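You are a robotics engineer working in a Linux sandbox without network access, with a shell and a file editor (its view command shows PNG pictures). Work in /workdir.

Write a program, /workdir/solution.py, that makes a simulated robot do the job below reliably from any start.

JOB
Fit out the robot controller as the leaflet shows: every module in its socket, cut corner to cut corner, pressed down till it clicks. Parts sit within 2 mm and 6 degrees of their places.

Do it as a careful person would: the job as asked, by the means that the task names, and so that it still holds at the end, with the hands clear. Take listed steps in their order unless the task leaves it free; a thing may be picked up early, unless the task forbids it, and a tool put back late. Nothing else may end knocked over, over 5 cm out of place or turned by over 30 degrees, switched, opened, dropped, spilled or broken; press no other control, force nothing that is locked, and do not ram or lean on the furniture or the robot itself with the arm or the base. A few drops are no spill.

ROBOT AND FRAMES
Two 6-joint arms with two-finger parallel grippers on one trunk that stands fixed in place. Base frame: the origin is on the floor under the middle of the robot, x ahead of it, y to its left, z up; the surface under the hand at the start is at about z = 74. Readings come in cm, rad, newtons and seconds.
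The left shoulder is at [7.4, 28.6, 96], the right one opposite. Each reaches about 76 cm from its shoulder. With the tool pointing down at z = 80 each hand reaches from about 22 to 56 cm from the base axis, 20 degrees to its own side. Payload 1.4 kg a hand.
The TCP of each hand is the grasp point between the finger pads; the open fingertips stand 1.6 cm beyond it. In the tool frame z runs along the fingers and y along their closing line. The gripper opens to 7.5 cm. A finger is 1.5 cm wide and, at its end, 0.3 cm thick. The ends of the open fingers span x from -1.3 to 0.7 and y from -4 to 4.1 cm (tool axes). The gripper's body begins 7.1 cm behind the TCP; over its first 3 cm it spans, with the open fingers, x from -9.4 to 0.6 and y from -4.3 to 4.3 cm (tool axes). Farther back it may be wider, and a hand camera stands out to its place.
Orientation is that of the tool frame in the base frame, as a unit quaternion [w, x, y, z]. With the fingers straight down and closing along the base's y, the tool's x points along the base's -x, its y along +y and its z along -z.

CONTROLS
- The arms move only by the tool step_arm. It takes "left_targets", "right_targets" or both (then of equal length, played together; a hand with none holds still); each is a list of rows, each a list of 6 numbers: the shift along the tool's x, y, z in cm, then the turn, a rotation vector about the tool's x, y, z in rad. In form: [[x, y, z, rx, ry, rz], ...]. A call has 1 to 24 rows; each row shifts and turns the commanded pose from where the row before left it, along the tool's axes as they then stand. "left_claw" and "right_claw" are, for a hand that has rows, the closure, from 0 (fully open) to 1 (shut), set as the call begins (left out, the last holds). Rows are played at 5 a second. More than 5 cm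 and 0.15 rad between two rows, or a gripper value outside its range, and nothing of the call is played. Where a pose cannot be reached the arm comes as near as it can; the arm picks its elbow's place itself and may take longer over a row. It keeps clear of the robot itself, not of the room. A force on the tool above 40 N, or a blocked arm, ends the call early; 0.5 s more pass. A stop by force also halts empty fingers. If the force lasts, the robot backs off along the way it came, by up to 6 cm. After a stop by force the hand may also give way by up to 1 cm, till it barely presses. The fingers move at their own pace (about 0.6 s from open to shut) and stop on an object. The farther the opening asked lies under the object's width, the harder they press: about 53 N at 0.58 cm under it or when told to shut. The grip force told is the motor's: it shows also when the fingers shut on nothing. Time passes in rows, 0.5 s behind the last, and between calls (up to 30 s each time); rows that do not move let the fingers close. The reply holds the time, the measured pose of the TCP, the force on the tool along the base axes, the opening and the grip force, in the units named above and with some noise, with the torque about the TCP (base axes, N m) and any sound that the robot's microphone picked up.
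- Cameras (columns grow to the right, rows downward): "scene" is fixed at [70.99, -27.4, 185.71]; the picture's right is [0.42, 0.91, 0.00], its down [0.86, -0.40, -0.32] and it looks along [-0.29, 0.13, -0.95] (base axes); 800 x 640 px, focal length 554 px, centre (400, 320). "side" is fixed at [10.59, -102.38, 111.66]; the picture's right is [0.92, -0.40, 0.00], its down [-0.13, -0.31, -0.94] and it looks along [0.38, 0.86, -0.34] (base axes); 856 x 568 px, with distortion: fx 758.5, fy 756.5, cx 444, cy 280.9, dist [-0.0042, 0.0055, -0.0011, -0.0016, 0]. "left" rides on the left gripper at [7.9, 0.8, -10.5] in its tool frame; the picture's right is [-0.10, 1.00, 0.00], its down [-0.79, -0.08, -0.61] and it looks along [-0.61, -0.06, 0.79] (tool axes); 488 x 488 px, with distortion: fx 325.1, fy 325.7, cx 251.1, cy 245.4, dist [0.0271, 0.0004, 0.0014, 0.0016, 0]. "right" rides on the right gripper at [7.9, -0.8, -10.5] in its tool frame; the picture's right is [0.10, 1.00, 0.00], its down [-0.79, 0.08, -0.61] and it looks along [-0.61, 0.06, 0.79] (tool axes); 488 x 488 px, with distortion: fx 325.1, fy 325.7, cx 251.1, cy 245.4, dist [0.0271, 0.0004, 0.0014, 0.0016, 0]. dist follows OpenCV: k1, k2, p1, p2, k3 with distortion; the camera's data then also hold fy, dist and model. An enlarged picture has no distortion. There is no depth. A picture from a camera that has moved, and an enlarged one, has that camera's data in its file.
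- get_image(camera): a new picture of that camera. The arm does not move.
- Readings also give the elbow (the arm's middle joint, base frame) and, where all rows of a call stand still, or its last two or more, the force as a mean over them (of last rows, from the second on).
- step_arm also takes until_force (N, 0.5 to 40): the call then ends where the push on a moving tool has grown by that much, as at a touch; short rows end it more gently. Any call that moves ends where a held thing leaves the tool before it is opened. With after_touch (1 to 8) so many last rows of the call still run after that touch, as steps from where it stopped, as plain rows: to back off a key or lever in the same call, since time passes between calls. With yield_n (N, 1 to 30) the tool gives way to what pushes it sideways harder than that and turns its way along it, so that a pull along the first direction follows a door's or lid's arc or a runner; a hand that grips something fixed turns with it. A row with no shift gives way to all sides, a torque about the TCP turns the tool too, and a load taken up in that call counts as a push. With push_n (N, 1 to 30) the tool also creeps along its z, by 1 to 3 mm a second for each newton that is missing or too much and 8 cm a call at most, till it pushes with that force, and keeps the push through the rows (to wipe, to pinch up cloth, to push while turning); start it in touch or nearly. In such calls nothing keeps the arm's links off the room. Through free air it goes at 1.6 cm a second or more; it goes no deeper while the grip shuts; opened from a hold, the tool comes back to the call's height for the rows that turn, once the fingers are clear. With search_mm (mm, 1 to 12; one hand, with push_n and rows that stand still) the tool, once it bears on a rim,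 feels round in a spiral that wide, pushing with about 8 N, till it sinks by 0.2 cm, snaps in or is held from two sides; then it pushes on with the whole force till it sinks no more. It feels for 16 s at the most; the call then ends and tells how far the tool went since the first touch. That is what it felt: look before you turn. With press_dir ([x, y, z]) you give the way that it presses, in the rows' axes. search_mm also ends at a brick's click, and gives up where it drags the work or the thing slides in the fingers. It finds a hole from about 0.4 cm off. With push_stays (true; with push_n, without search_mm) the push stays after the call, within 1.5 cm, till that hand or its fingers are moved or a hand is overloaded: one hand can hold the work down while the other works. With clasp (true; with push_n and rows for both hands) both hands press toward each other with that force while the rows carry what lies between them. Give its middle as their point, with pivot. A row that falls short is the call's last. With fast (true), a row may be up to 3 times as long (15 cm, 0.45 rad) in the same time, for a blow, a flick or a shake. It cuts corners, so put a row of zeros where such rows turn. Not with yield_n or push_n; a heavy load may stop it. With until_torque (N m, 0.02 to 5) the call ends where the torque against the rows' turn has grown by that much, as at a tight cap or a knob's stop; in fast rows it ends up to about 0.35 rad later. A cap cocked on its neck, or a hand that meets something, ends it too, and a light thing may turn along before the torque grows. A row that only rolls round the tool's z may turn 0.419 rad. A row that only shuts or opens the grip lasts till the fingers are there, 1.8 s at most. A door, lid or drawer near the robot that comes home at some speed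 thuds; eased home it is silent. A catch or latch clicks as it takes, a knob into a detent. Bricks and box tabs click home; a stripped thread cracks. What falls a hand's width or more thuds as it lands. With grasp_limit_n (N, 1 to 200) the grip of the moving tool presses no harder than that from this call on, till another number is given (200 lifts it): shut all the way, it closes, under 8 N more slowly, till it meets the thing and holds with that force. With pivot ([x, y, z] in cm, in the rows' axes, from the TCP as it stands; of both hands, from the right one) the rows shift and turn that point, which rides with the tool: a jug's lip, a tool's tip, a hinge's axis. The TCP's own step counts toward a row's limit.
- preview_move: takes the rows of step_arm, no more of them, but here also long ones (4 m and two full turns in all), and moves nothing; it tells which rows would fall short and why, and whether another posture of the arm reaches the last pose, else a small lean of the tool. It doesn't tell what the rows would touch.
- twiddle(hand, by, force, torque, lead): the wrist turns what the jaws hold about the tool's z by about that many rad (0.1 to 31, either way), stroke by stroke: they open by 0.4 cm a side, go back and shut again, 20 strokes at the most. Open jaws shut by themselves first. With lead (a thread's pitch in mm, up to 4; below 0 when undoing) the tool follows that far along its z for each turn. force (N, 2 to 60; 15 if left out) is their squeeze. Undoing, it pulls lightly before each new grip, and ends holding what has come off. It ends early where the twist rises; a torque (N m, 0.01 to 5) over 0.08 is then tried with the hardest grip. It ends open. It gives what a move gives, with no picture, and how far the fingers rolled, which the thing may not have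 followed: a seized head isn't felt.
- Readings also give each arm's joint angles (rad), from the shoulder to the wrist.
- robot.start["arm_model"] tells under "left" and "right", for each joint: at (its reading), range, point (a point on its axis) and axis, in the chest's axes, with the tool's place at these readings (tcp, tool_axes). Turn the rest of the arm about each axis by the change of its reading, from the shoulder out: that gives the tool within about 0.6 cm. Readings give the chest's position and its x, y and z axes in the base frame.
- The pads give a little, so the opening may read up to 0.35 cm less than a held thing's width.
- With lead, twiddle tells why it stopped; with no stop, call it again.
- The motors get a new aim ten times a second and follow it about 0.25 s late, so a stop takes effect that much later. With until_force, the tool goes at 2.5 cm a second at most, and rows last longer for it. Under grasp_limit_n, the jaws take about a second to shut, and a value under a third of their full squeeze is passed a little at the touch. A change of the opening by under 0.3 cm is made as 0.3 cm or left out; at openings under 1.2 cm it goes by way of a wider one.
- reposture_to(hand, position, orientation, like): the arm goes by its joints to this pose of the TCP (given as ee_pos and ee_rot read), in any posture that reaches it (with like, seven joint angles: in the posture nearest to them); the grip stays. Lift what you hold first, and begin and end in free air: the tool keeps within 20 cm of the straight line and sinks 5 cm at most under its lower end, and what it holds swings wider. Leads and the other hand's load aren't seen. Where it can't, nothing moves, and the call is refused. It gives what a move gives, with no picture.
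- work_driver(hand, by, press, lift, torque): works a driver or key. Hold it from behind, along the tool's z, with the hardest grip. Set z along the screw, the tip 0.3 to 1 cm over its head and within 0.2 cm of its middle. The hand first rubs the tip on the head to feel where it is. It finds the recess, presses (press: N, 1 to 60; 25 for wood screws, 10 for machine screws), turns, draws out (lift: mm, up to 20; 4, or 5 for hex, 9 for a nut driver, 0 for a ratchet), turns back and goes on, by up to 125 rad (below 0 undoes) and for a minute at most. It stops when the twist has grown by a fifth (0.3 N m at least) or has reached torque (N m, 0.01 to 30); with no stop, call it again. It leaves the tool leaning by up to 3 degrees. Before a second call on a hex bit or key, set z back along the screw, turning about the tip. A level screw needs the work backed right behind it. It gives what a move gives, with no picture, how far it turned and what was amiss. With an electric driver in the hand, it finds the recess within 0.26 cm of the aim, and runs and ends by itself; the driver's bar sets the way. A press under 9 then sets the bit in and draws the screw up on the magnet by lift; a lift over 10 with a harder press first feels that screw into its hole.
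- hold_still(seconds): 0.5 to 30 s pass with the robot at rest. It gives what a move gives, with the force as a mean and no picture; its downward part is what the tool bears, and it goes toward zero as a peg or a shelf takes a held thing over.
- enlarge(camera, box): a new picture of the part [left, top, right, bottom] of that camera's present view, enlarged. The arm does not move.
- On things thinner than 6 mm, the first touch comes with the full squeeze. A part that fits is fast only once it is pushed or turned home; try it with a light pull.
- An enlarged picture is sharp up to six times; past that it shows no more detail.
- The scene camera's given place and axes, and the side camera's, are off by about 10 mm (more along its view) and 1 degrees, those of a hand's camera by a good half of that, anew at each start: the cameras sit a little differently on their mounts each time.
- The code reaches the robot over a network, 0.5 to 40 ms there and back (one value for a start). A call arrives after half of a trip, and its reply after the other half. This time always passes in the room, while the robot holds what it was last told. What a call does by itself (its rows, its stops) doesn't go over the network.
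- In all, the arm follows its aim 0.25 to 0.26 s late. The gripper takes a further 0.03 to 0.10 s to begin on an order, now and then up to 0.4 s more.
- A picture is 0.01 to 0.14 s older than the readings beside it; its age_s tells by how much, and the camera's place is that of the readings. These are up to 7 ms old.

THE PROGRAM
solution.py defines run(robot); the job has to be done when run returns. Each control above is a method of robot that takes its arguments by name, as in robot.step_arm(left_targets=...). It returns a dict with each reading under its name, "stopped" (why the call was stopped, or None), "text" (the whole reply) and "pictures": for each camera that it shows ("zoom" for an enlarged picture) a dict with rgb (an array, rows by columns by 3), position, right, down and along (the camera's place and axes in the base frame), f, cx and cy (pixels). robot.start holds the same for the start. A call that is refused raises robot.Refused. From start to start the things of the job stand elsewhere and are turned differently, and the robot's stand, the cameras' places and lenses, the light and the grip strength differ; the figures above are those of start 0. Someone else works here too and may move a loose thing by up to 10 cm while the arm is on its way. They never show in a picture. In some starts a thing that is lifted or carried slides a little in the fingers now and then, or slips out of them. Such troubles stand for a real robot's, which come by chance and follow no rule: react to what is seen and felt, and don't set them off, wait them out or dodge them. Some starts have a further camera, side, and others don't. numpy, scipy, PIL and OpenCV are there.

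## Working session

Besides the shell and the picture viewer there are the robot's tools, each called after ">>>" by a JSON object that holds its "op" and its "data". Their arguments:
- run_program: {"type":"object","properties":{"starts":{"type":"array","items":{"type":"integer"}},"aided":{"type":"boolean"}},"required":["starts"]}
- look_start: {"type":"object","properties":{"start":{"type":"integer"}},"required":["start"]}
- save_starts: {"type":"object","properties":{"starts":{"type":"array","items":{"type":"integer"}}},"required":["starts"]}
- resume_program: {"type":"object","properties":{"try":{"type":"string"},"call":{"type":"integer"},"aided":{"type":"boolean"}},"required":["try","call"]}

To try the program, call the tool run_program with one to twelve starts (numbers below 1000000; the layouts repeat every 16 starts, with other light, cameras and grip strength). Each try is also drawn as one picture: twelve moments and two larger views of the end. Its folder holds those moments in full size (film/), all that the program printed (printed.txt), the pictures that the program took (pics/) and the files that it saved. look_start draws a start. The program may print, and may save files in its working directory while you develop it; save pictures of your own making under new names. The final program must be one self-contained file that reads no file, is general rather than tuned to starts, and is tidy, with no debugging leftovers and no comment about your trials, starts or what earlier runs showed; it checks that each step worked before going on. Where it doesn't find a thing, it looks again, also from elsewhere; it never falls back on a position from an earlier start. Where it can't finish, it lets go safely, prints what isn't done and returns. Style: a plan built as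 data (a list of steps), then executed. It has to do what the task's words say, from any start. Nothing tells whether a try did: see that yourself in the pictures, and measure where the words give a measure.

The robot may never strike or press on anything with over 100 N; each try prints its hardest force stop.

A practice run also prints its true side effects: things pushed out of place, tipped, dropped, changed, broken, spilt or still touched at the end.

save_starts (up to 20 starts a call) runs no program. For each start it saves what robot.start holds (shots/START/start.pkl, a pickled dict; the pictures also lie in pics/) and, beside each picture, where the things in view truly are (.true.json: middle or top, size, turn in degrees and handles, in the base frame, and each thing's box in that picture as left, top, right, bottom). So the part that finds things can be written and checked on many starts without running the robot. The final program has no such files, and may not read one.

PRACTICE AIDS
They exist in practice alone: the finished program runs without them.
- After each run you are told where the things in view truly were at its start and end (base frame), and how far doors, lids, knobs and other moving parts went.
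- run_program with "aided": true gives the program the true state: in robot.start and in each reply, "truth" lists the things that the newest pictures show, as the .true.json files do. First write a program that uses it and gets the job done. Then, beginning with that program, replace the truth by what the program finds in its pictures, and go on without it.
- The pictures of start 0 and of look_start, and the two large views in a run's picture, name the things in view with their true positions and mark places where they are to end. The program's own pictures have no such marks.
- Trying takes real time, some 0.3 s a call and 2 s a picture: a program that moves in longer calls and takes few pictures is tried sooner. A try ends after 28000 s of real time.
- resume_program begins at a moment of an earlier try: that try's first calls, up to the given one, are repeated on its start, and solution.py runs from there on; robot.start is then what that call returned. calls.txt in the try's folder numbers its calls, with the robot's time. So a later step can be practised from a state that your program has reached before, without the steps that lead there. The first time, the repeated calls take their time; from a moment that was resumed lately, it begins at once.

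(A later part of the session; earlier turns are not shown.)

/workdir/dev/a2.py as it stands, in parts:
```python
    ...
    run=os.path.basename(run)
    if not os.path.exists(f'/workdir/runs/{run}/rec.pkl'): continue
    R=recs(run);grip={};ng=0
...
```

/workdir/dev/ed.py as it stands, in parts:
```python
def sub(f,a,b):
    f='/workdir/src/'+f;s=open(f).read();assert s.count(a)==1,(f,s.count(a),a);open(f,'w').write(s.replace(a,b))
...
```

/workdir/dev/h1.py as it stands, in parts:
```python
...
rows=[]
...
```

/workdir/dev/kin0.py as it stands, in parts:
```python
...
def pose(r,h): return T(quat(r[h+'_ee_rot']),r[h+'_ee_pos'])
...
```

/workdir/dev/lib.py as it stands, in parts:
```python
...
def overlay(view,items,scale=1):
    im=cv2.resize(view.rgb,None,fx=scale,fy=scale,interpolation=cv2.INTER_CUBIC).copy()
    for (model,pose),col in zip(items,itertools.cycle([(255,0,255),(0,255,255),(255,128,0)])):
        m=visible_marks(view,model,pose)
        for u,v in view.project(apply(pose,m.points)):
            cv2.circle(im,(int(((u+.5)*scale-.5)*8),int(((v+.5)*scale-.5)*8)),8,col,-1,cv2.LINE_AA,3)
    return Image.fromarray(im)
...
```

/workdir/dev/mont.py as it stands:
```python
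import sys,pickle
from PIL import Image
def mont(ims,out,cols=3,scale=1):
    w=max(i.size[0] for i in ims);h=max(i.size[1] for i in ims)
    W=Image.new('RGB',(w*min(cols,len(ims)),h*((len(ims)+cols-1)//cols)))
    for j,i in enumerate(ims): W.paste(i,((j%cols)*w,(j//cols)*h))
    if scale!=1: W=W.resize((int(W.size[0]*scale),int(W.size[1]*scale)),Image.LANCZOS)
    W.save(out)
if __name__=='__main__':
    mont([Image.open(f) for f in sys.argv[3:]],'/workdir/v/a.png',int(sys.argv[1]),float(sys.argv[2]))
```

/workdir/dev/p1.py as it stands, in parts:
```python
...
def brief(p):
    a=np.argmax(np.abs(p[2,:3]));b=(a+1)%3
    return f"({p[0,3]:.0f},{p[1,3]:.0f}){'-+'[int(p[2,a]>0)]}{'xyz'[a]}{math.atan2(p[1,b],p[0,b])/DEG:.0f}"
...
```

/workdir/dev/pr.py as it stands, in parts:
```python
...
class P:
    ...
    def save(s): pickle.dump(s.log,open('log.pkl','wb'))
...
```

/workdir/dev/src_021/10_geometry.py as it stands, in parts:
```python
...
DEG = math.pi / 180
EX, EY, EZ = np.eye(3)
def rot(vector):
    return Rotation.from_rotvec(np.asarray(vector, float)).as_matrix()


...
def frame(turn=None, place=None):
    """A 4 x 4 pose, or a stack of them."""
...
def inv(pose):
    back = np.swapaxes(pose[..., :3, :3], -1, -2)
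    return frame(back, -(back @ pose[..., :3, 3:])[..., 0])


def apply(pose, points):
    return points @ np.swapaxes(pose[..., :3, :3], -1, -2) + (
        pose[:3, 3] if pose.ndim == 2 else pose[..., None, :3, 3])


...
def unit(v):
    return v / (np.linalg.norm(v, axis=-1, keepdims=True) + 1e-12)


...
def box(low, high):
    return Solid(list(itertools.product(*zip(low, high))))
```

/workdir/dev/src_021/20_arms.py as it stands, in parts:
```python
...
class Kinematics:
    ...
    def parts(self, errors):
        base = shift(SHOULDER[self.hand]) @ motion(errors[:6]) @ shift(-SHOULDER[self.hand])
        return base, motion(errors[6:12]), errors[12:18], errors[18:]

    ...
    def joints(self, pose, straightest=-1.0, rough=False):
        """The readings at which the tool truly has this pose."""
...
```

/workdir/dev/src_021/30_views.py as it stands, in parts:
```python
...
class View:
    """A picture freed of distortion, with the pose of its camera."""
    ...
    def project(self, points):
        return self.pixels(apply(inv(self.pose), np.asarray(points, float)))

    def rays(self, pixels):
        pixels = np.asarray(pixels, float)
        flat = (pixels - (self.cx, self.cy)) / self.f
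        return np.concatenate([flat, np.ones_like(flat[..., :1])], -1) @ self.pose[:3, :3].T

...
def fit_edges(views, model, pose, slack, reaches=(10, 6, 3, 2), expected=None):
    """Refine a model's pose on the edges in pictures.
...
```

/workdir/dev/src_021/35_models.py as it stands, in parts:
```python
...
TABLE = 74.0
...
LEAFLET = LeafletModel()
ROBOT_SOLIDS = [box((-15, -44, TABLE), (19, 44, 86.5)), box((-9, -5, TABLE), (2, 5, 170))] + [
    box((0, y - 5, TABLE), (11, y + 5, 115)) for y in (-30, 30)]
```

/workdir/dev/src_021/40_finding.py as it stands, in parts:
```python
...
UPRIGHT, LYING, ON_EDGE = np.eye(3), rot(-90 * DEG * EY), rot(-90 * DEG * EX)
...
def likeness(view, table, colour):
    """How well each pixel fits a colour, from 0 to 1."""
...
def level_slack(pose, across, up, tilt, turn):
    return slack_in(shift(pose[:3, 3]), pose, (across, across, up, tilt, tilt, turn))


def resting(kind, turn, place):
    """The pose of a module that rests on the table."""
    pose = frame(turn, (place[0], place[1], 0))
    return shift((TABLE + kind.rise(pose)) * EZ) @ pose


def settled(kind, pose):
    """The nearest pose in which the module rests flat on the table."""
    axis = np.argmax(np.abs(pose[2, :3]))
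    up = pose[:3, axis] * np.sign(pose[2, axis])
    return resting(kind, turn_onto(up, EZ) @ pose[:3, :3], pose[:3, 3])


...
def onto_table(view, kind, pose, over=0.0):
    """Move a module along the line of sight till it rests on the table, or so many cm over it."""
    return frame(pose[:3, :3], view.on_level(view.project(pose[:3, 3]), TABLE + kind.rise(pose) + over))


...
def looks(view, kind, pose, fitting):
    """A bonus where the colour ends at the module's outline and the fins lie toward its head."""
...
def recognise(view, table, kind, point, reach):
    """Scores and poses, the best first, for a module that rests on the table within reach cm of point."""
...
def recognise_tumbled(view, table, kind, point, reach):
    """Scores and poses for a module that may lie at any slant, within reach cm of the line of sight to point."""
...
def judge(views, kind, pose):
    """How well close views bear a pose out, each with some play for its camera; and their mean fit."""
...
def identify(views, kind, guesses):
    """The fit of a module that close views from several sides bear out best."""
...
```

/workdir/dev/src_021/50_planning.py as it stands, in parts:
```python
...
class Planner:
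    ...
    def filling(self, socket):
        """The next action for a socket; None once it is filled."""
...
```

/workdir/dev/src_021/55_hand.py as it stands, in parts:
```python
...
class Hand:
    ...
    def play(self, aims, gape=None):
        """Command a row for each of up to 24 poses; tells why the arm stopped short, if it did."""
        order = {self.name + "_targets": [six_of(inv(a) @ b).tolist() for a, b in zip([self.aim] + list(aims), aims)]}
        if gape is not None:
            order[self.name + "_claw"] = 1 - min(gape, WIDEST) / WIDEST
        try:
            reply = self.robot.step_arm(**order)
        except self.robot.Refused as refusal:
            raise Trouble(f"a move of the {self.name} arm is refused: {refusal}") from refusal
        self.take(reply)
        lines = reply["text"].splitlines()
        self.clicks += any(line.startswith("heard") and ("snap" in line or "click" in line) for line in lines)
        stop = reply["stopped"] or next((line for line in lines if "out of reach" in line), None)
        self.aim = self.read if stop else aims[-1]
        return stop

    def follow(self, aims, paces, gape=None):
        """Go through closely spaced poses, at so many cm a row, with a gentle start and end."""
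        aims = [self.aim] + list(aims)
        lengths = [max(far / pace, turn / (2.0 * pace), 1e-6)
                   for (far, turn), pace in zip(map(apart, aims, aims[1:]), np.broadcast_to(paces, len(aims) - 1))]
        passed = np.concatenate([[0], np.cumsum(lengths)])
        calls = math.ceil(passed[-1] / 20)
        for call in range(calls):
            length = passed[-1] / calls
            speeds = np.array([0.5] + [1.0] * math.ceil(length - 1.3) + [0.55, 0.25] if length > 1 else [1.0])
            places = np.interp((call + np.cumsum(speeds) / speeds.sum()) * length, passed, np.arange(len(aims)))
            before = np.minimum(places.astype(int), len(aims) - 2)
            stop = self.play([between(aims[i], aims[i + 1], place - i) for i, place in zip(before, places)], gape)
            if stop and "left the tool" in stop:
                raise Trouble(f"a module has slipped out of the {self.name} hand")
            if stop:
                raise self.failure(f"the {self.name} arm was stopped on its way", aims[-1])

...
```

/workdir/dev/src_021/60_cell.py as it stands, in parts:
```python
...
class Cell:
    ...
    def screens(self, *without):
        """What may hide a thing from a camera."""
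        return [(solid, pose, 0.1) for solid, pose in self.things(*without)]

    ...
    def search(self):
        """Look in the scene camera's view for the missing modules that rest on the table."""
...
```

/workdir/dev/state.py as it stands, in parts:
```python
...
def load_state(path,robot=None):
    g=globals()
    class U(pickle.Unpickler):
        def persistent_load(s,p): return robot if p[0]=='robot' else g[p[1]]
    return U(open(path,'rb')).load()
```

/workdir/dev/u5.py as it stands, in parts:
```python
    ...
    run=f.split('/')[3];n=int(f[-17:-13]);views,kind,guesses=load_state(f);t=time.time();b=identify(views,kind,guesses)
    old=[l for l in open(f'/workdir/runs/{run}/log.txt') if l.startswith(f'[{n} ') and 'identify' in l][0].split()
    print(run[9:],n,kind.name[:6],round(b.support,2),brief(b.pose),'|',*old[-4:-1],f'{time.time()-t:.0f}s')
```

View /workdir/v/a.png

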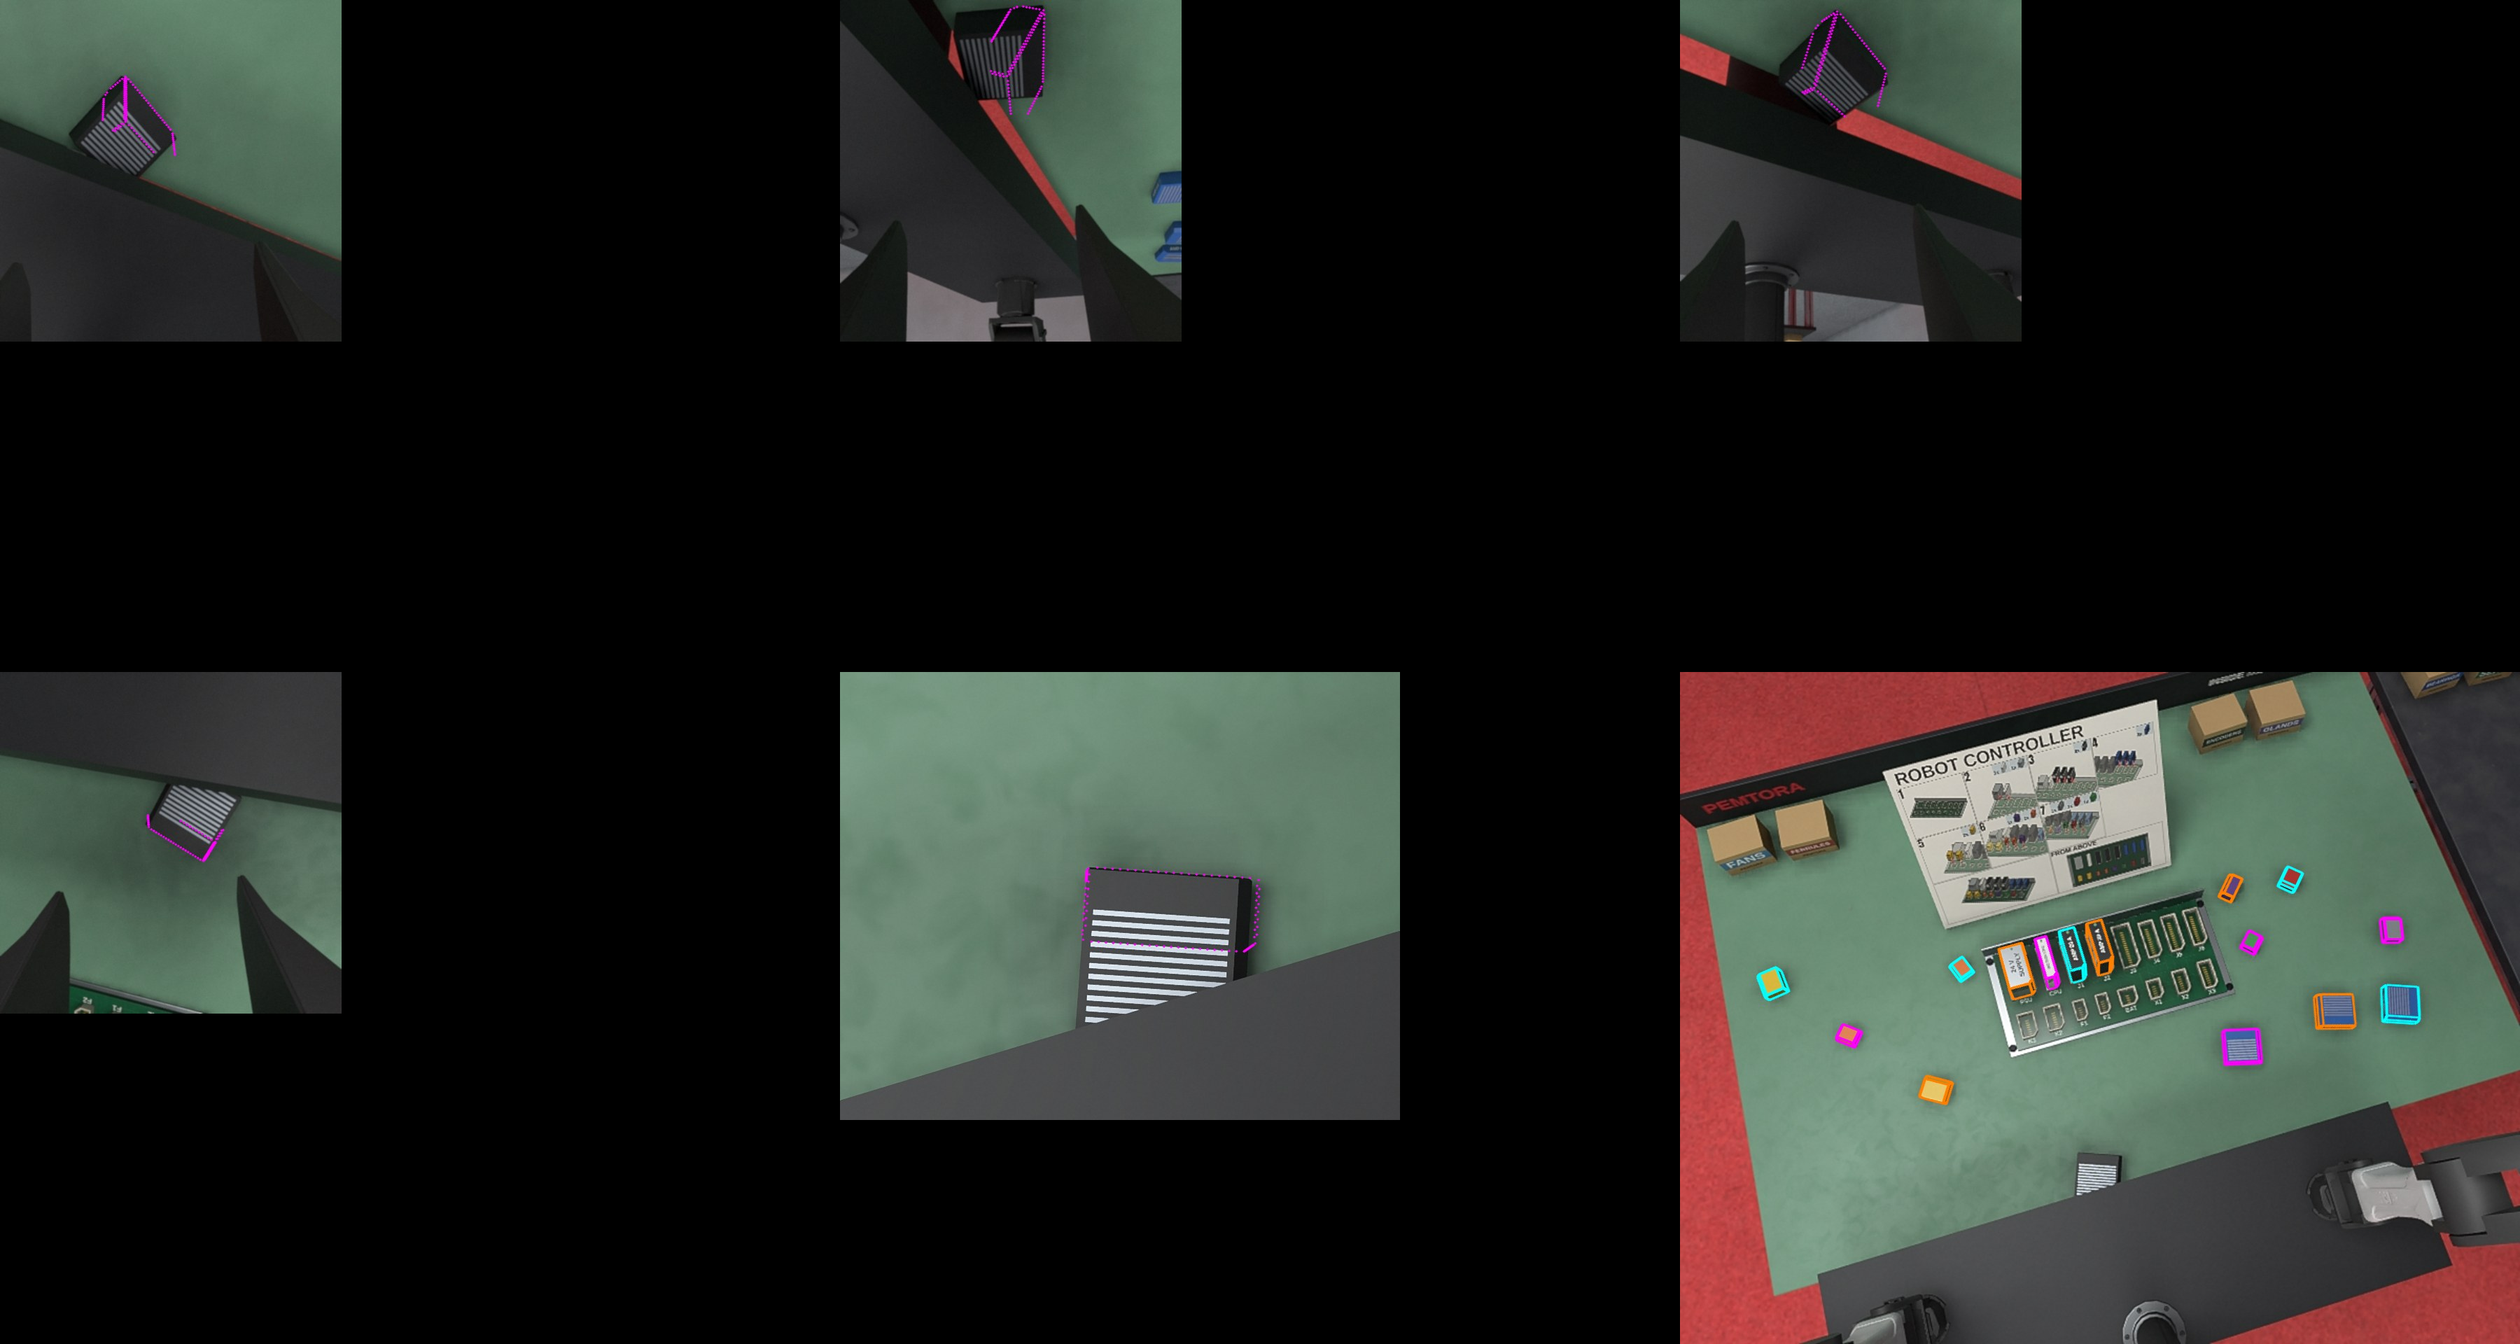

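```bash
cd /workdir/dev; cat lib.py state.py; cat > rb.py <<'E'
from lib import *
ims=[]
def wire(im,view,solid,pose,col,k):
    for a,b,_,_ in solid.edges:
        pts=apply(pose,np.linspace(a,b,30));seen=apply(inv(view.pose),pts);pts=pts[seen[:,2]>3]
        if len(pts)>1: cv2.polylines(im,[np.int32(view.project(pts)*k)],False,col,1)
import glob
n=0
for st in range(16):
    s=pickle.load(open(f'/workdir/shots/{st}/start.pkl','rb'))
    if 'side' in s['pictures'] and n<4:
        v=View(s['pictures']['side']);im=v.rgb.copy();wire(im,v,ROBOT_SOLIDS[0],np.eye(4),(255,0,255),1);ims.append(im);n+=1;print(st,v.pose[:3,3])
H=max(i.shape[0] for i in ims);W=max(i.shape[1] for i in ims)
ims=[np.pad(i,((0,H-i.shape[0]),(0,W-i.shape[1]),(0,0))) for i in ims]
Image.fromarray(np.vstack([np.hstack(ims[:2]),np.hstack(ims[2:4])])).save('/workdir/v/a.png')
E
python rb.py
```

```text
import glob,pickle,json,os,sys,time
for _f in sorted(glob.glob('/workdir/src/*.py')):
    exec(compile(open(_f).read(),_f,'exec'))
np.set_printoptions(precision=3,suppress=True,linewidth=170)
from mont import mont,Image
def overlay(view,items,scale=1):
    im=cv2.resize(view.rgb,None,fx=scale,fy=scale,interpolation=cv2.INTER_CUBIC).copy()
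    for (model,pose),col in zip(items,itertools.cycle([(255,0,255),(0,255,255),(255,128,0)])):
        m=visible_marks(view,model,pose)
        for u,v in view.project(apply(pose,m.points)):
            cv2.circle(im,(int(((u+.5)*scale-.5)*8),int(((v+.5)*scale-.5)*8)),8,col,-1,cv2.LINE_AA,3)
    return Image.fromarray(im)
exec(open('/workdir/dev/state.py').read())
import pickle,io
def brief(p):
    a=np.argmax(np.abs(p[2,:3]));b=(a+1)%3
    return f"({p[0,3]:.1f},{p[1,3]:.1f},{p[2,3]:.2f}){'-+'[int(p[2,a]>0)]}{'xyz'[a]}/{math.acos(min(1,abs(p[2,a])))/DEG:.0f} yaw{math.atan2(p[1,b],p[0,b])/DEG:.0f}"
def _restore_view(d,jpg):
    v=View.__new__(View);v.__dict__.update(d);v.rgb=cv2.imdecode(jpg,1);v.image=cv2.GaussianBlur(v.rgb.astype(np.float32),(0,0),0.7);return v
def dump_state(obj,path):
    g=globals();names={id(v):k for k,v in g.items() if k.isupper() and k!='G' and type(v).__name__ in('Kind','Solid','BoardModel','LeafletModel')}
    class P(pickle.Pickler):
        def persistent_id(s,o):
            if id(o) in names: return ('g',names[id(o)])
            if type(o).__name__=='Tap': return ('robot',)
            if isinstance(o,type) and g.get(o.__name__) is o and o.__module__ in(g.get('__name__'),'builtins'): return ('g',o.__name__)
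            if o is _restore_view: return ('g','_restore_view')
            if o is _make: return ('g','_make')
        def reducer_override(s,o):
            if isinstance(o,View): return _restore_view,({k:v for k,v in o.__dict__.items() if k not in('rgb','image')},cv2.imencode('.png',o.rgb)[1])
            if not isinstance(o,type) and g.get(type(o).__name__) is type(o) and hasattr(o,'__dict__') and type(o).__module__ in(g.get('__name__'),'builtins'): return _make,(type(o),),o.__dict__
            return NotImplemented
    with open(path,'wb') as f: P(f).dump(obj)
def _make(t): return t.__new__(t)
def load_state(path,robot=None):
    g=globals()
    class U(pickle.Unpickler):
        def persistent_load(s,p): return robot if p[0]=='robot' else g[p[1]]
    return U(open(path,'rb')).load()
0 [  10.59 -102.38  111.66]
1 [  1.63  98.4  127.1 ]
2 [ -0.92 -91.25 119.37]
3 [  -1.1  -139.91  136.85]
```

View /workdir/v/a.png

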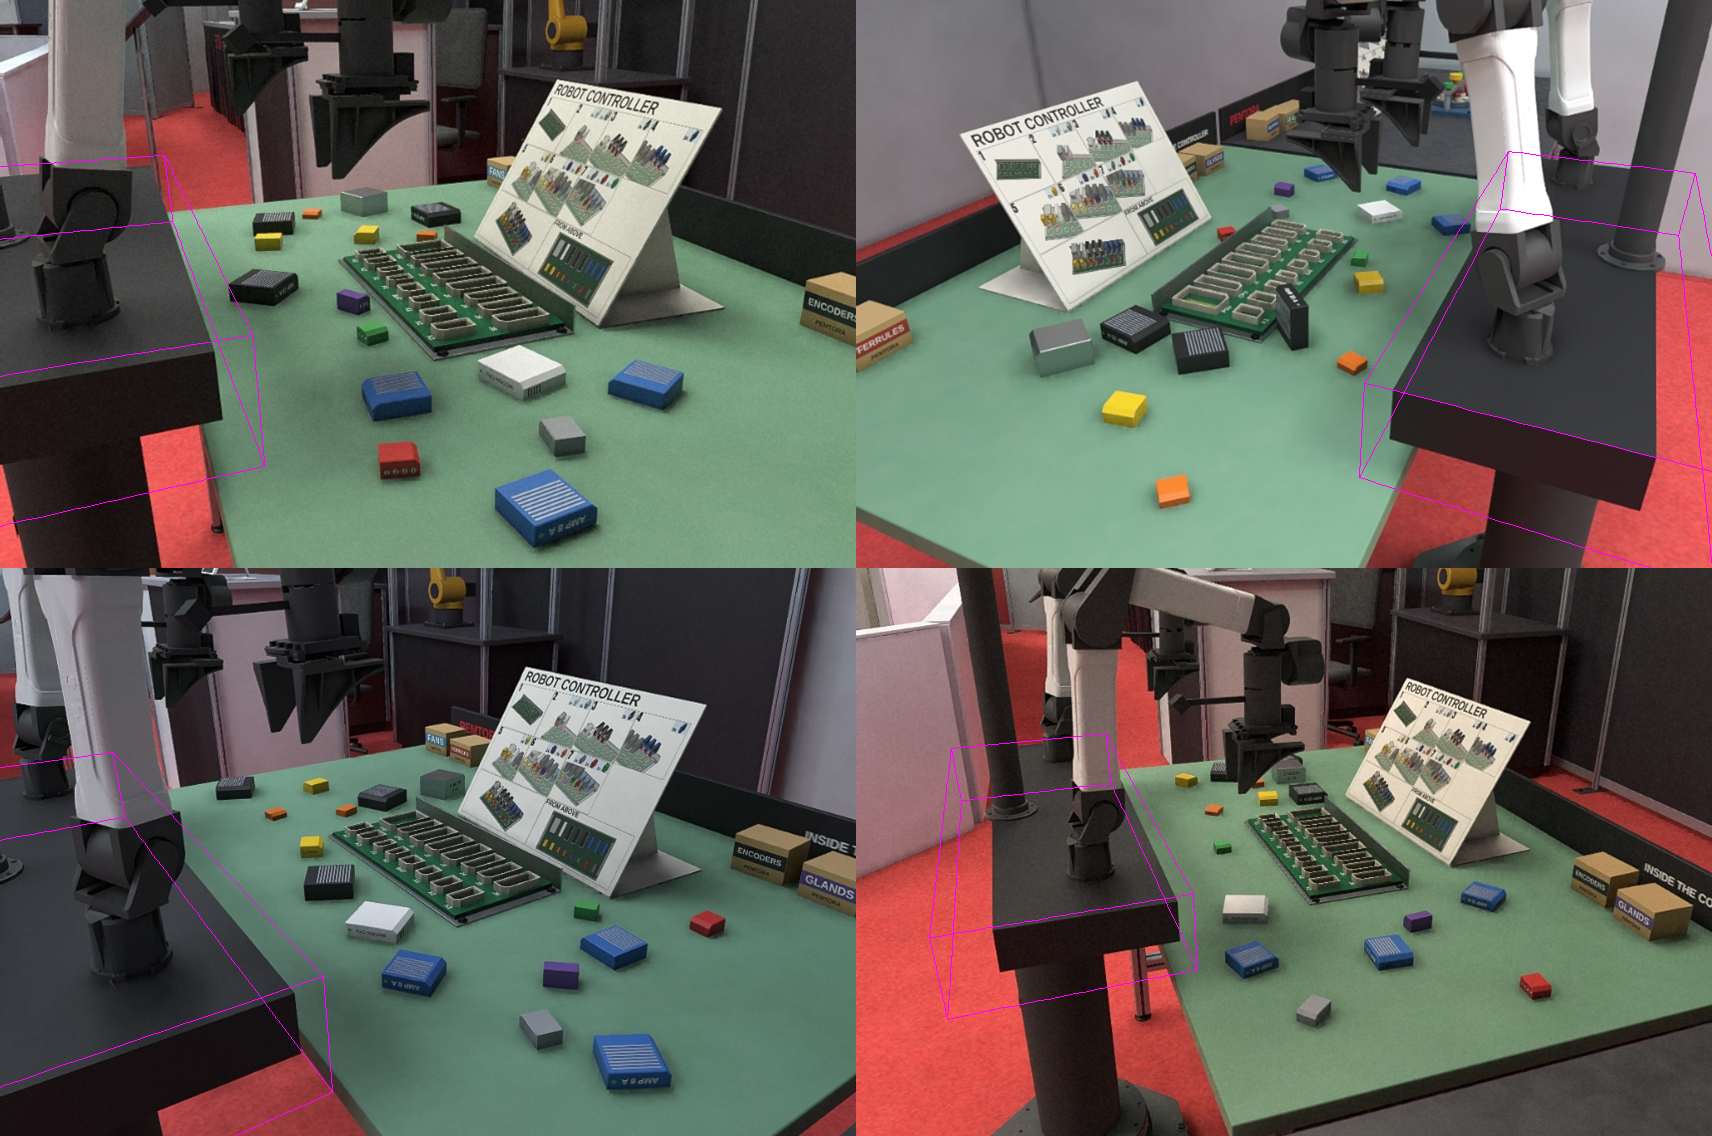

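```bash
cd /workdir/dev; cat > rb2.py <<'E'
from lib import *
def tri(obs):
    A=np.zeros((3,3));b=np.zeros(3)
    for st,px,fl in obs:
        v=View(pickle.load(open(f'/workdir/shots/{st}/start.pkl','rb'))['pictures']['side']);d=unit(v.rays(px))*(1,fl,1);o=v.pose[:3,3]*(1,fl,1)
        M=np.eye(3)-np.outer(d,d);A+=M;b+=M@o
    return np.linalg.solve(A,b)
print(tri([(0,(214,347),1),(2,(294,425),1),(3,(322,331),1),(1,(539,391),-1)]),tri([(0,(221,418),1),(2,(299,485),1),(3,(323,373),1),(1,(534,437),-1)]),tri([(3,(138,362),1),(1,(799,460),-1)]))
views,kind,guesses=load_state('/workdir/runs/021_start29/cases/0475_identify.pkl')
c,ov,tb=load_state('/workdir/runs/021_start29/cases/0456_comb.pkl');print(c.robot_place[:3,3],c.board[:3,3])
def wire(im,view,solid,pose,col,k):
    for a,b,_,_ in solid.edges:
        pts=apply(pose,np.linspace(a,b,60));seen=apply(inv(view.pose),pts);pts=pts[seen[:,2]>3]
        if len(pts)>1: cv2.polylines(im,[np.int32(view.project(pts)*k)],False,col,1)
B=box(eval(sys.argv[1]),eval(sys.argv[2]));ims=[]
for v in views:
    im=v.rgb.copy();im=np.uint8(255*(im/255)**.6);wire(im,v,B,c.robot_place,(255,0,255),1);ims.append(im)
im=ov.rgb.copy();wire(im,ov,B,c.robot_place,(255,0,255),1)
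im=cv2.resize(im,None,fx=976/im.shape[0],fy=976/im.shape[0])
Image.fromarray(np.hstack([np.vstack([np.hstack(ims[:2]),np.hstack(ims[2:4])]),im[:976]])).save('/workdir/v/a.png')
print(c.table)
E
python rb2.py "(-10,-42,78.5)" "(16,42,84.5)" | cut -c1-150 | head -30
```

```text
[ 16.228 -43.872  86.037] [ 16.404 -42.766  78.947] [ -7.487 -43.759  85.986]
[ 0.843 -0.533  0.   ] [ 51.294 -10.801  76.4  ]
[[  -1.      -0.      16.179]
 [   0.96    -0.279 -114.455]
 [  -0.999    0.049   13.615]
 [  -0.96     0.281    0.747]
 [  -0.007    1.     -53.629]
 [   1.       0.001  -99.855]
 [   1.       0.003  -99.889]
 [   0.003    1.     -54.143]
 [  -1.      -0.002   16.079]
 [  -0.419   -0.908  -59.02 ]
 [  -0.       1.     -53.798]
 [  -0.001    1.     -53.763]
 [   0.996    0.088 -104.047]
 [   0.143    0.99   -67.353]
 [  -0.988   -0.154    4.931]
 [  -1.      -0.026   14.364]
 [  -0.002   -1.     -75.642]
 [   0.056   -0.998  -80.584]
 [   0.008   -1.     -76.351]
 [   0.011   -1.     -76.626]]
```

View /workdir/v/a.png

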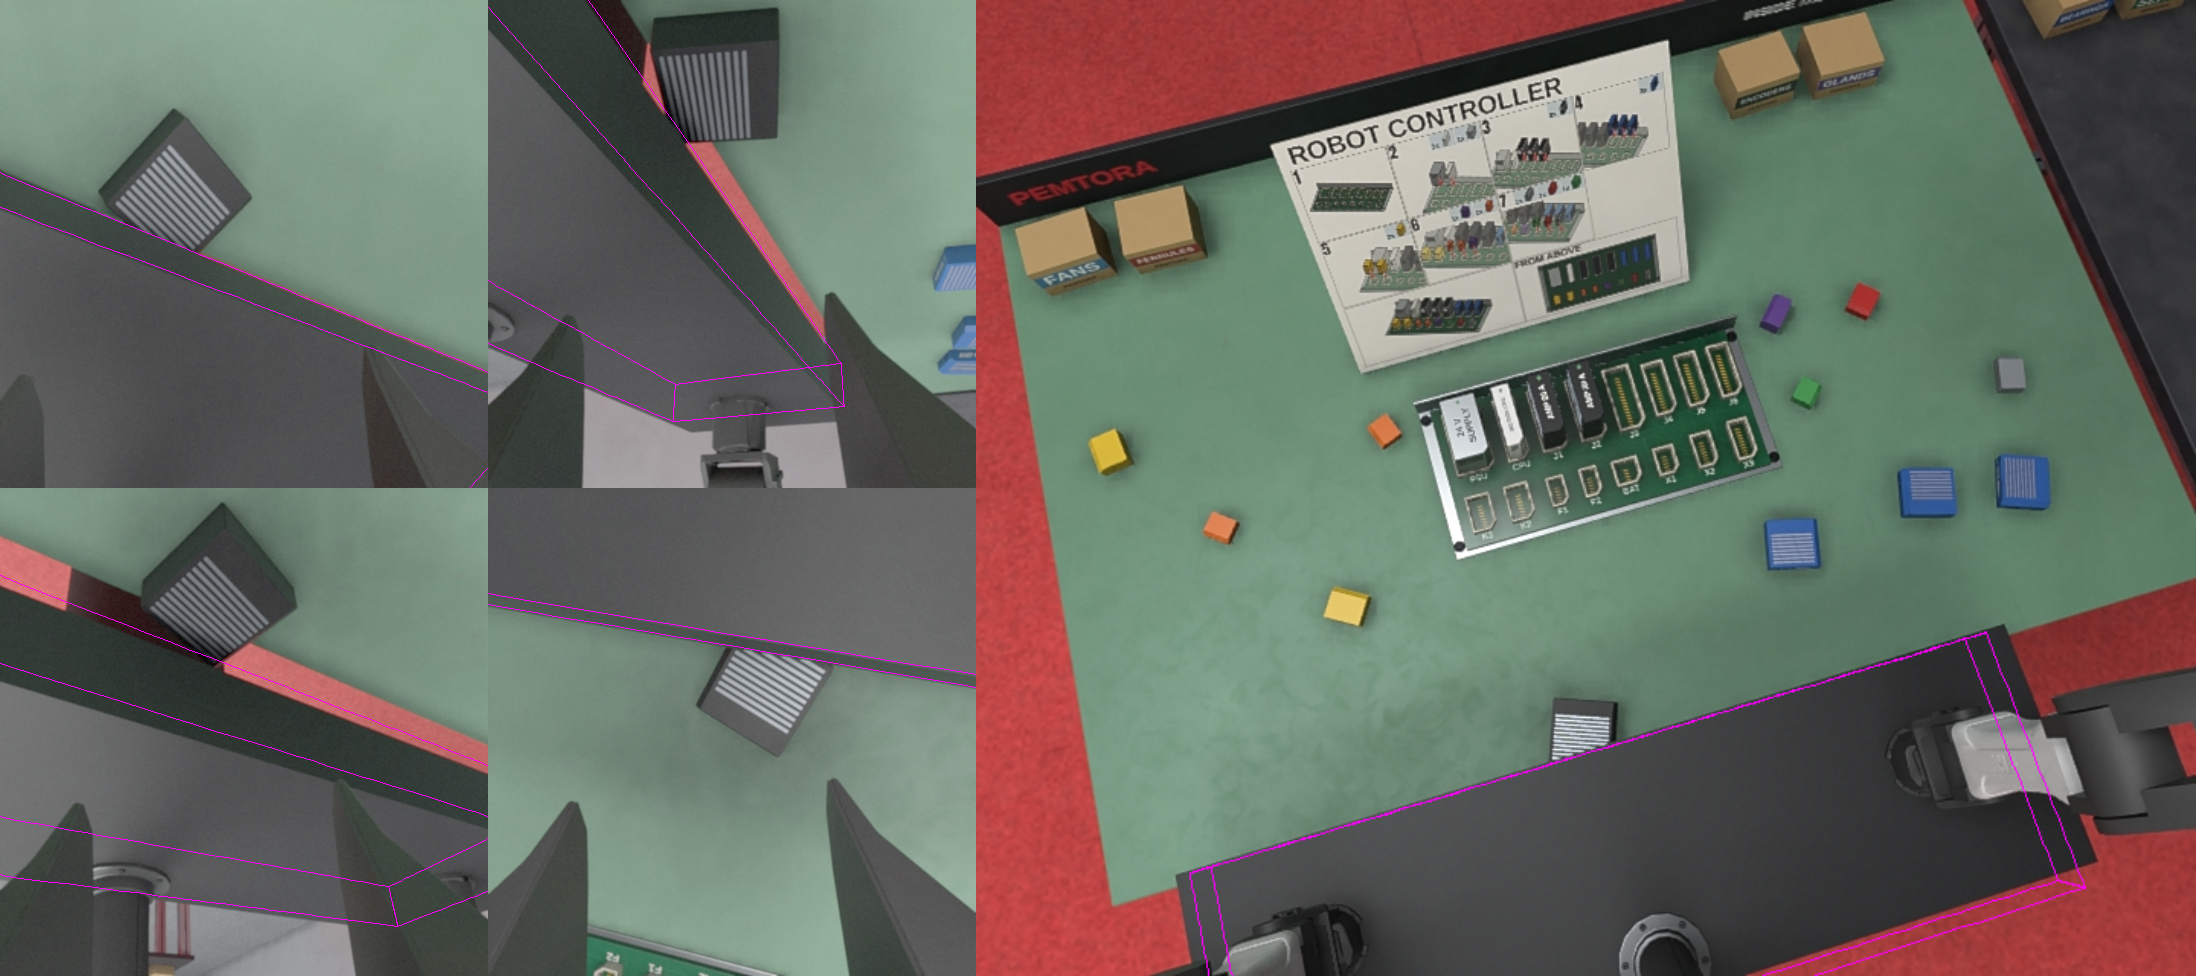

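```bash
cd /workdir/dev; cat > sl.py <<'E'
from lib import *
import re
def recs(d):
    f=open(d+'/rec.pkl','rb');out=[]
    while 1:
        try: out.append(pickle.load(f))
        except EOFError: return out
for d in sorted(glob.glob('/workdir/runs/01[89]_*')+glob.glob('/workdir/runs/02[1-9]_*')):
    if not os.path.exists(d+'/log.txt'): continue
    L=open(d+'/log.txt').read().split('\n')
    if not any('left the tool' in l for l in L): continue
    R=recs(d)
    for i,l in enumerate(L):
        if 'STOPPED' in l and 'left the tool' in l:
            n=int(l[1:].split()[0]);h='left' if '(left' in l else 'right';row=int(re.search(r'row (\d+)',l)[1])
            plan=next(x for x in L[i::-1] if 'PLAN' in x);found=next((x for x in L[i:] if 'FOUND' in x),'')
            name,kw,e=R[n-1];rows=np.array(kw[h+'_targets']);p=np.array(e[h+'_ee_pos'])
            gr=max(k for k in range(i) if ' grip 0 ' in L[k]);t0=int(L[gr].split()[1][:-1]);t1=int(l.split()[1][:-1])
            print(d[14:],h[0],'at',p.round(0),'v',round(np.linalg.norm(rows[max(0,row-2),:3])*5),'t',t1-t0,'|',re.sub(r' q .*','',plan.split('PLAN')[1])[-62:],'| ->',re.sub(r'truth.*','',found.split('(')[1] if found else ''))
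E
python sl.py
```

```text
018_start11 l at [38. 11. 83.] v 11 t 14 |  left power supply (35.0,12.2,77.20)+z/0 yaw-31 x20 -> PSU | -> 
018_start12 r at [37. -0. 84.] v 7 t 4 | (35.7,-1.2,75.00)-x/0 yaw10 y40 -> (38.0,6.0,76.80)+z/0 yaw-30 | -> 
018_start13 l at [45. -1. 86.] v 14 t 4 |  left power supply (34.9,-5.9,77.20)+z/0 yaw-150 x40 -> PSU | -> 
018_start13 r at [ 33. -11.  86.] v 10 t 7 | .8,-37.3,74.90)+x/0 yaw46 y40 -> (35.0,-12.0,75.50)+z/0 yaw-90 | -> 
018_start14 l at [51. 43. 83.] v 10 t 3 | 52.4,44.5,75.30)+x/0 yaw-81 z90 -> (32.0,3.0,75.30)+x/0 yaw150 | -> 
018_start14 r at [35.  1. 87.] v 6 t 4 |  right small amplifier (32.0,2.9,75.00)+x/0 yaw150 y40 -> J4 | -> 
018_start15 l at [35. 41. 81.] v 6 t 5 | .9,54.4,75.30)+x/0 yaw-178 y40 -> (32.0,27.0,77.50)+z/0 yaw-90 | -> 
018_start15 r at [35. -5. 82.] v 3 t 8 | 7.5,2.1,75.10)+x/0 yaw-169 y40 -> (35.0,-6.0,76.10)+z/0 yaw-60 | -> 
018_start2 l at [32. 32. 85.] v 8 t 2 |  left large amplifier (32.0,30.1,77.60)-y/0 yaw30 x45 -> J2 | -> 
018_start2 l at [35. 33. 87.] v 8 t 3 |  left large amplifier (33.0,30.2,77.60)-y/0 yaw31 x45 -> J2 | -> 
018_start2 l at [54. 31. 85.] v 16 t 4 | 58.7,40.1,75.10)+x/0 yaw-78 z90 -> (41.0,-3.0,75.10)+x/0 yaw30 | -> 
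018_start2 r at [41. -5. 79.] v 0 t 2 | t green terminal block (44.4,-5.7,75.50)+z/0 yaw-150 x10 -> X1 | -> 
018_start6 r at [ 32. -35.  87.] v 10 t 4 | .9,-36.3,75.20)+x/0 yaw-45 y55 -> (38.0,0.0,76.00)+z/0 yaw-120 | -> 
018_start9 l at [34. 24. 86.] v 10 t 4 |  left power supply (26.1,24.2,77.60)-y/0 yaw-1 x45 -> PSU | -> 
018_start9 l at [48. 55. 87.] v 10 t 4 | .4,54.7,75.30)+x/0 yaw130 y40 -> (35.0,15.0,77.50)+z/0 yaw-120 | -> 
021_start19 l at [33.  4. 80.] v 5 t 10 | 45.5,39.4,75.30)+x/0 yaw69 y40 -> (35.0,3.0,77.50)+z/0 yaw-120 | -> 33.2,1.2,75.30)+x/0 yaw-23  
021_start29 r at [30.  0. 84.] v 10 t 6 | 7.2,19.5,75.30)+x/0 yaw124 z90 -> (26.0,-15.0,77.60)-y/0 yaw90 | -> 20.1,0.3,77.62)+y/22 yaw70  
021_start30 r at [ 44. -56.  82.] v 18 t 4 | .9,-59.5,75.00)+x/0 yaw-177 z90 -> (35.0,3.0,75.00)+x/0 yaw180 | -> 42.9,-58.0,75.00)+x/0 yaw-175  
021_start31 l at [40. 34. 84.] v 15 t 5 | 50.0,52.5,75.30)+x/0 yaw-10 z90 -> (26.0,30.0,77.60)-y/0 yaw30 | -> 32.2,36.7,75.30)+x/0 yaw-92  
021_start31 l at [35. 11. 85.] v 10 t 6 | 4.8,34.8,74.70)+x/0 yaw146 z90 -> (35.0,12.0,74.70)+x/0 yaw150 | -> 35.1,11.2,74.70)-x/0 yaw-16  
021_start31 r at [35.  0. 80.] v 9 t 8 | 5.6,-33.9,74.90)+x/0 yaw115 y40 -> (35.0,0.0,75.50)+z/0 yaw120 | -> 38.1,9.6,75.35)-y/0 yaw-101  
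```

```bash
cd /workdir/dev; python - <<'E'
from ed import *
sub('35_models.py','box((-15, -44, TABLE), (19, 44, 86.5))','box((-9, -44, 78.5), (16.8, 44, 86.5))')
E
cat ed.py; cat > t29.py <<'E'
from lib import *
run='/workdir/runs/021_start29'
c,ov,tb=load_state(run+'/cases/0456_comb.pkl')
near,table,kind,point,reach=load_state(run+'/cases/0457_tumbled.pkl')
views,kind,guesses=load_state(run+'/cases/0475_identify.pkl')
for v in views: v.blockers=[(ROBOT_SOLIDS[0],p,m) if abs(s.corners[:,0].max()-19)<1e-6 and s.corners[:,1].max()>43 else (s,p,m) for s,p,m in v.blockers]
print('plain');[print('  ',round(s,2),brief(p)) for s,p in recognise(near,table,kind,point,3)[:4] if p is not None]
near.blockers+=c.screens()
f=recognise(near,table,kind,point,3)[:4];print('screened');[print('  ',round(s,2),brief(p)) for s,p in f if p is not None]
t=recognise_tumbled(near,table,kind,point,3)[:4];print('tumbled');[print('  ',round(s,2),brief(p)) for s,p in t]
r=identify(views,kind,guesses);print('old guesses',r.support,brief(r.pose))
r=identify(views,kind,guesses+[p for _,p in f]);print('new guesses',r.support,brief(r.pose))
j=load_state(run+'/state/475.pkl');part=j.cell.parts[-1];part.pose=settled(kind,r.pose)
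a=j.planner.filling('J3');print(type(a).__name__,a.hand.name,getattr(a,'vector',None),getattr(a,'place',None))
tool=part.pose@(a.touch if isinstance(a,Drag) else a.grasp);print(tool,a.hand.kinematics.joints(tool)/DEG)
E
python t29.py
```

```text
def sub(f,a,b):
    f='/workdir/src/'+f;s=open(f).read();assert s.count(a)==1,(f,s.count(a),a);open(f,'w').write(s.replace(a,b))
def span(f,a,b,new):
    f='/workdir/src/'+f;s=open(f).read();i=s.index(a);j=s.index(b,i+1) if b else len(s);open(f,'w').write(s[:i]+new+s[j:])
plain
   0.6 (20.9,-0.3,77.60)+y/0 yaw70
   0.57 (18.6,0.7,77.60)+y/0 yaw-90
   0.55 (18.6,0.7,77.60)+y/0 yaw90
   0.54 (18.6,0.8,77.50)+z/0 yaw-1
screened
   0.6 (20.9,-0.3,77.60)+y/0 yaw70
   0.59 (21.0,-0.2,77.60)-y/0 yaw70
   0.5 (21.1,0.0,77.50)+z/0 yaw160
   0.47 (20.9,-0.3,77.60)+y/0 yaw-110
tumbled
   0.88 (19.2,0.4,79.77)-x/44 yaw-110
   0.79 (19.4,0.4,78.99)+z/33 yaw-19
   0.79 (19.0,0.6,80.91)+y/45 yaw70
   0.78 (20.7,-0.1,81.08)+y/2 yaw70
old guesses 0.531449551346044 (18.3,0.5,76.94)-y/20 yaw70
new guesses 0.531449551346044 (18.3,0.5,76.94)-y/20 yaw70Traceback (most recent call last):
  File "/workdir/dev/t29.py", line 14, in <module>
    a=j.planner.filling('J3');print(type(a).__name__,a.hand.name,getattr(a,'vector',None),getattr(a,'place',None))
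  File "/workdir/src/50_planning.py", line 231, in filling
    raise Trouble(f"the {kind.name} is out of reach")
lib.Trouble: the large amplifier is out of reach
```

```bash
cd /workdir/dev; cat > t29b.py <<'E'
from lib import *
run='/workdir/runs/021_start29'
c,ov,tb=load_state(run+'/cases/0456_comb.pkl')
near,table,kind,point,reach=load_state(run+'/cases/0457_tumbled.pkl')
views,kind,guesses=load_state(run+'/cases/0475_identify.pkl')
for v in views: v.blockers=[(ROBOT_SOLIDS[0],p,m) if abs(s.corners[:,0].max()-19)<1e-6 and s.corners[:,1].max()>43 else (s,p,m) for s,p,m in v.blockers]
near.blockers+=c.screens()
P=[resting(kind,rot(y*DEG*EZ)@LYING,(19.05,.85)) for y in (-20,70,160,250)]
for p in P:
    m,f=judge(views,kind,p);m,f=judge(views,kind,f.pose);print(brief(p),m,f.support,brief(f.pose))
    fit=fit_edges([near],kind,p,level_slack(p,1,.05,.003,.1),(8,6,4,3,2));print('   scene',fit.support,fit.count,looks(near,kind,fit.pose,likeness(near,table,'plain')),brief(fit.pose))
r=identify(views,kind,P);print(r.support,brief(r.pose))
print(point,onto_table(near,kind,frame(LYING,point))[:3,3])
ims=[overlay(v,[(kind,r.pose)]) for v in views]+[overlay(near,[(kind,r.pose)])]
for i,im in enumerate(ims): im.save(f'/tmp/o{i}.png')
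j=load_state(run+'/state/475.pkl');part=j.cell.parts[-1];part.pose=settled(kind,r.pose)
a=j.planner.filling('J3');print(type(a).__name__,a.hand.name,getattr(a,'vector',None),getattr(a,'place',None))
tool=part.pose@(a.touch if isinstance(a,Drag) else a.grasp);print(tool,a.hand.kinematics.joints(tool)/DEG)
E
python t29b.py; python mont.py 3 0.8 /tmp/o[0-4].png
```

```text
(19.1,0.8,75.30)+x/0 yaw70 2.1367622402217226 0.8832405381872261 (18.9,0.4,75.12)+x/0 yaw70
   scene 0.8699739711062058 88 -0.037018858 (19.1,0.6,75.30)+x/0 yaw70
(19.1,0.8,75.30)+x/0 yaw160 1.543587419097105 0.6222611358407719 (18.9,0.6,75.22)+x/0 yaw160
   scene 0.5624606358316726 108 -0.20946635 (19.0,0.7,75.30)+x/0 yaw160
(19.1,0.8,75.30)+x/0 yaw-110 0.87842738486322 0.6134086235036861 (19.0,0.4,75.23)+x/0 yaw-110
   scene 0.7539019036314801 95 -0.18905742 (19.1,0.6,75.30)+x/0 yaw-110
(19.1,0.8,75.30)+x/0 yaw-20 1.2900141891995969 0.8242695619722302 (18.8,0.5,75.00)+x/1 yaw-20
   scene 0.6816039686122821 83 -0.015846884 (19.0,0.7,75.30)+x/0 yaw-20
0.8333011249750424 (18.9,0.6,75.09)-x/3 yaw-20
[21.733  1.638 82.25 ] [22.054  1.656 75.3  ]
Carry left None [[ 0.     0.938 -0.348 29.   ]
 [ 0.    -0.348 -0.938  9.   ]
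 [-1.    -0.    -0.    75.3  ]
 [ 0.     0.     0.     1.   ]]
[[-0.881  0.348 -0.321 21.029]
 [ 0.327  0.938  0.119 -0.246]
 [ 0.342  0.    -0.94  75.84 ]
 [ 0.     0.     0.     1.   ]] [55.058 49.529 93.093 52.836 77.776 35.291]
```

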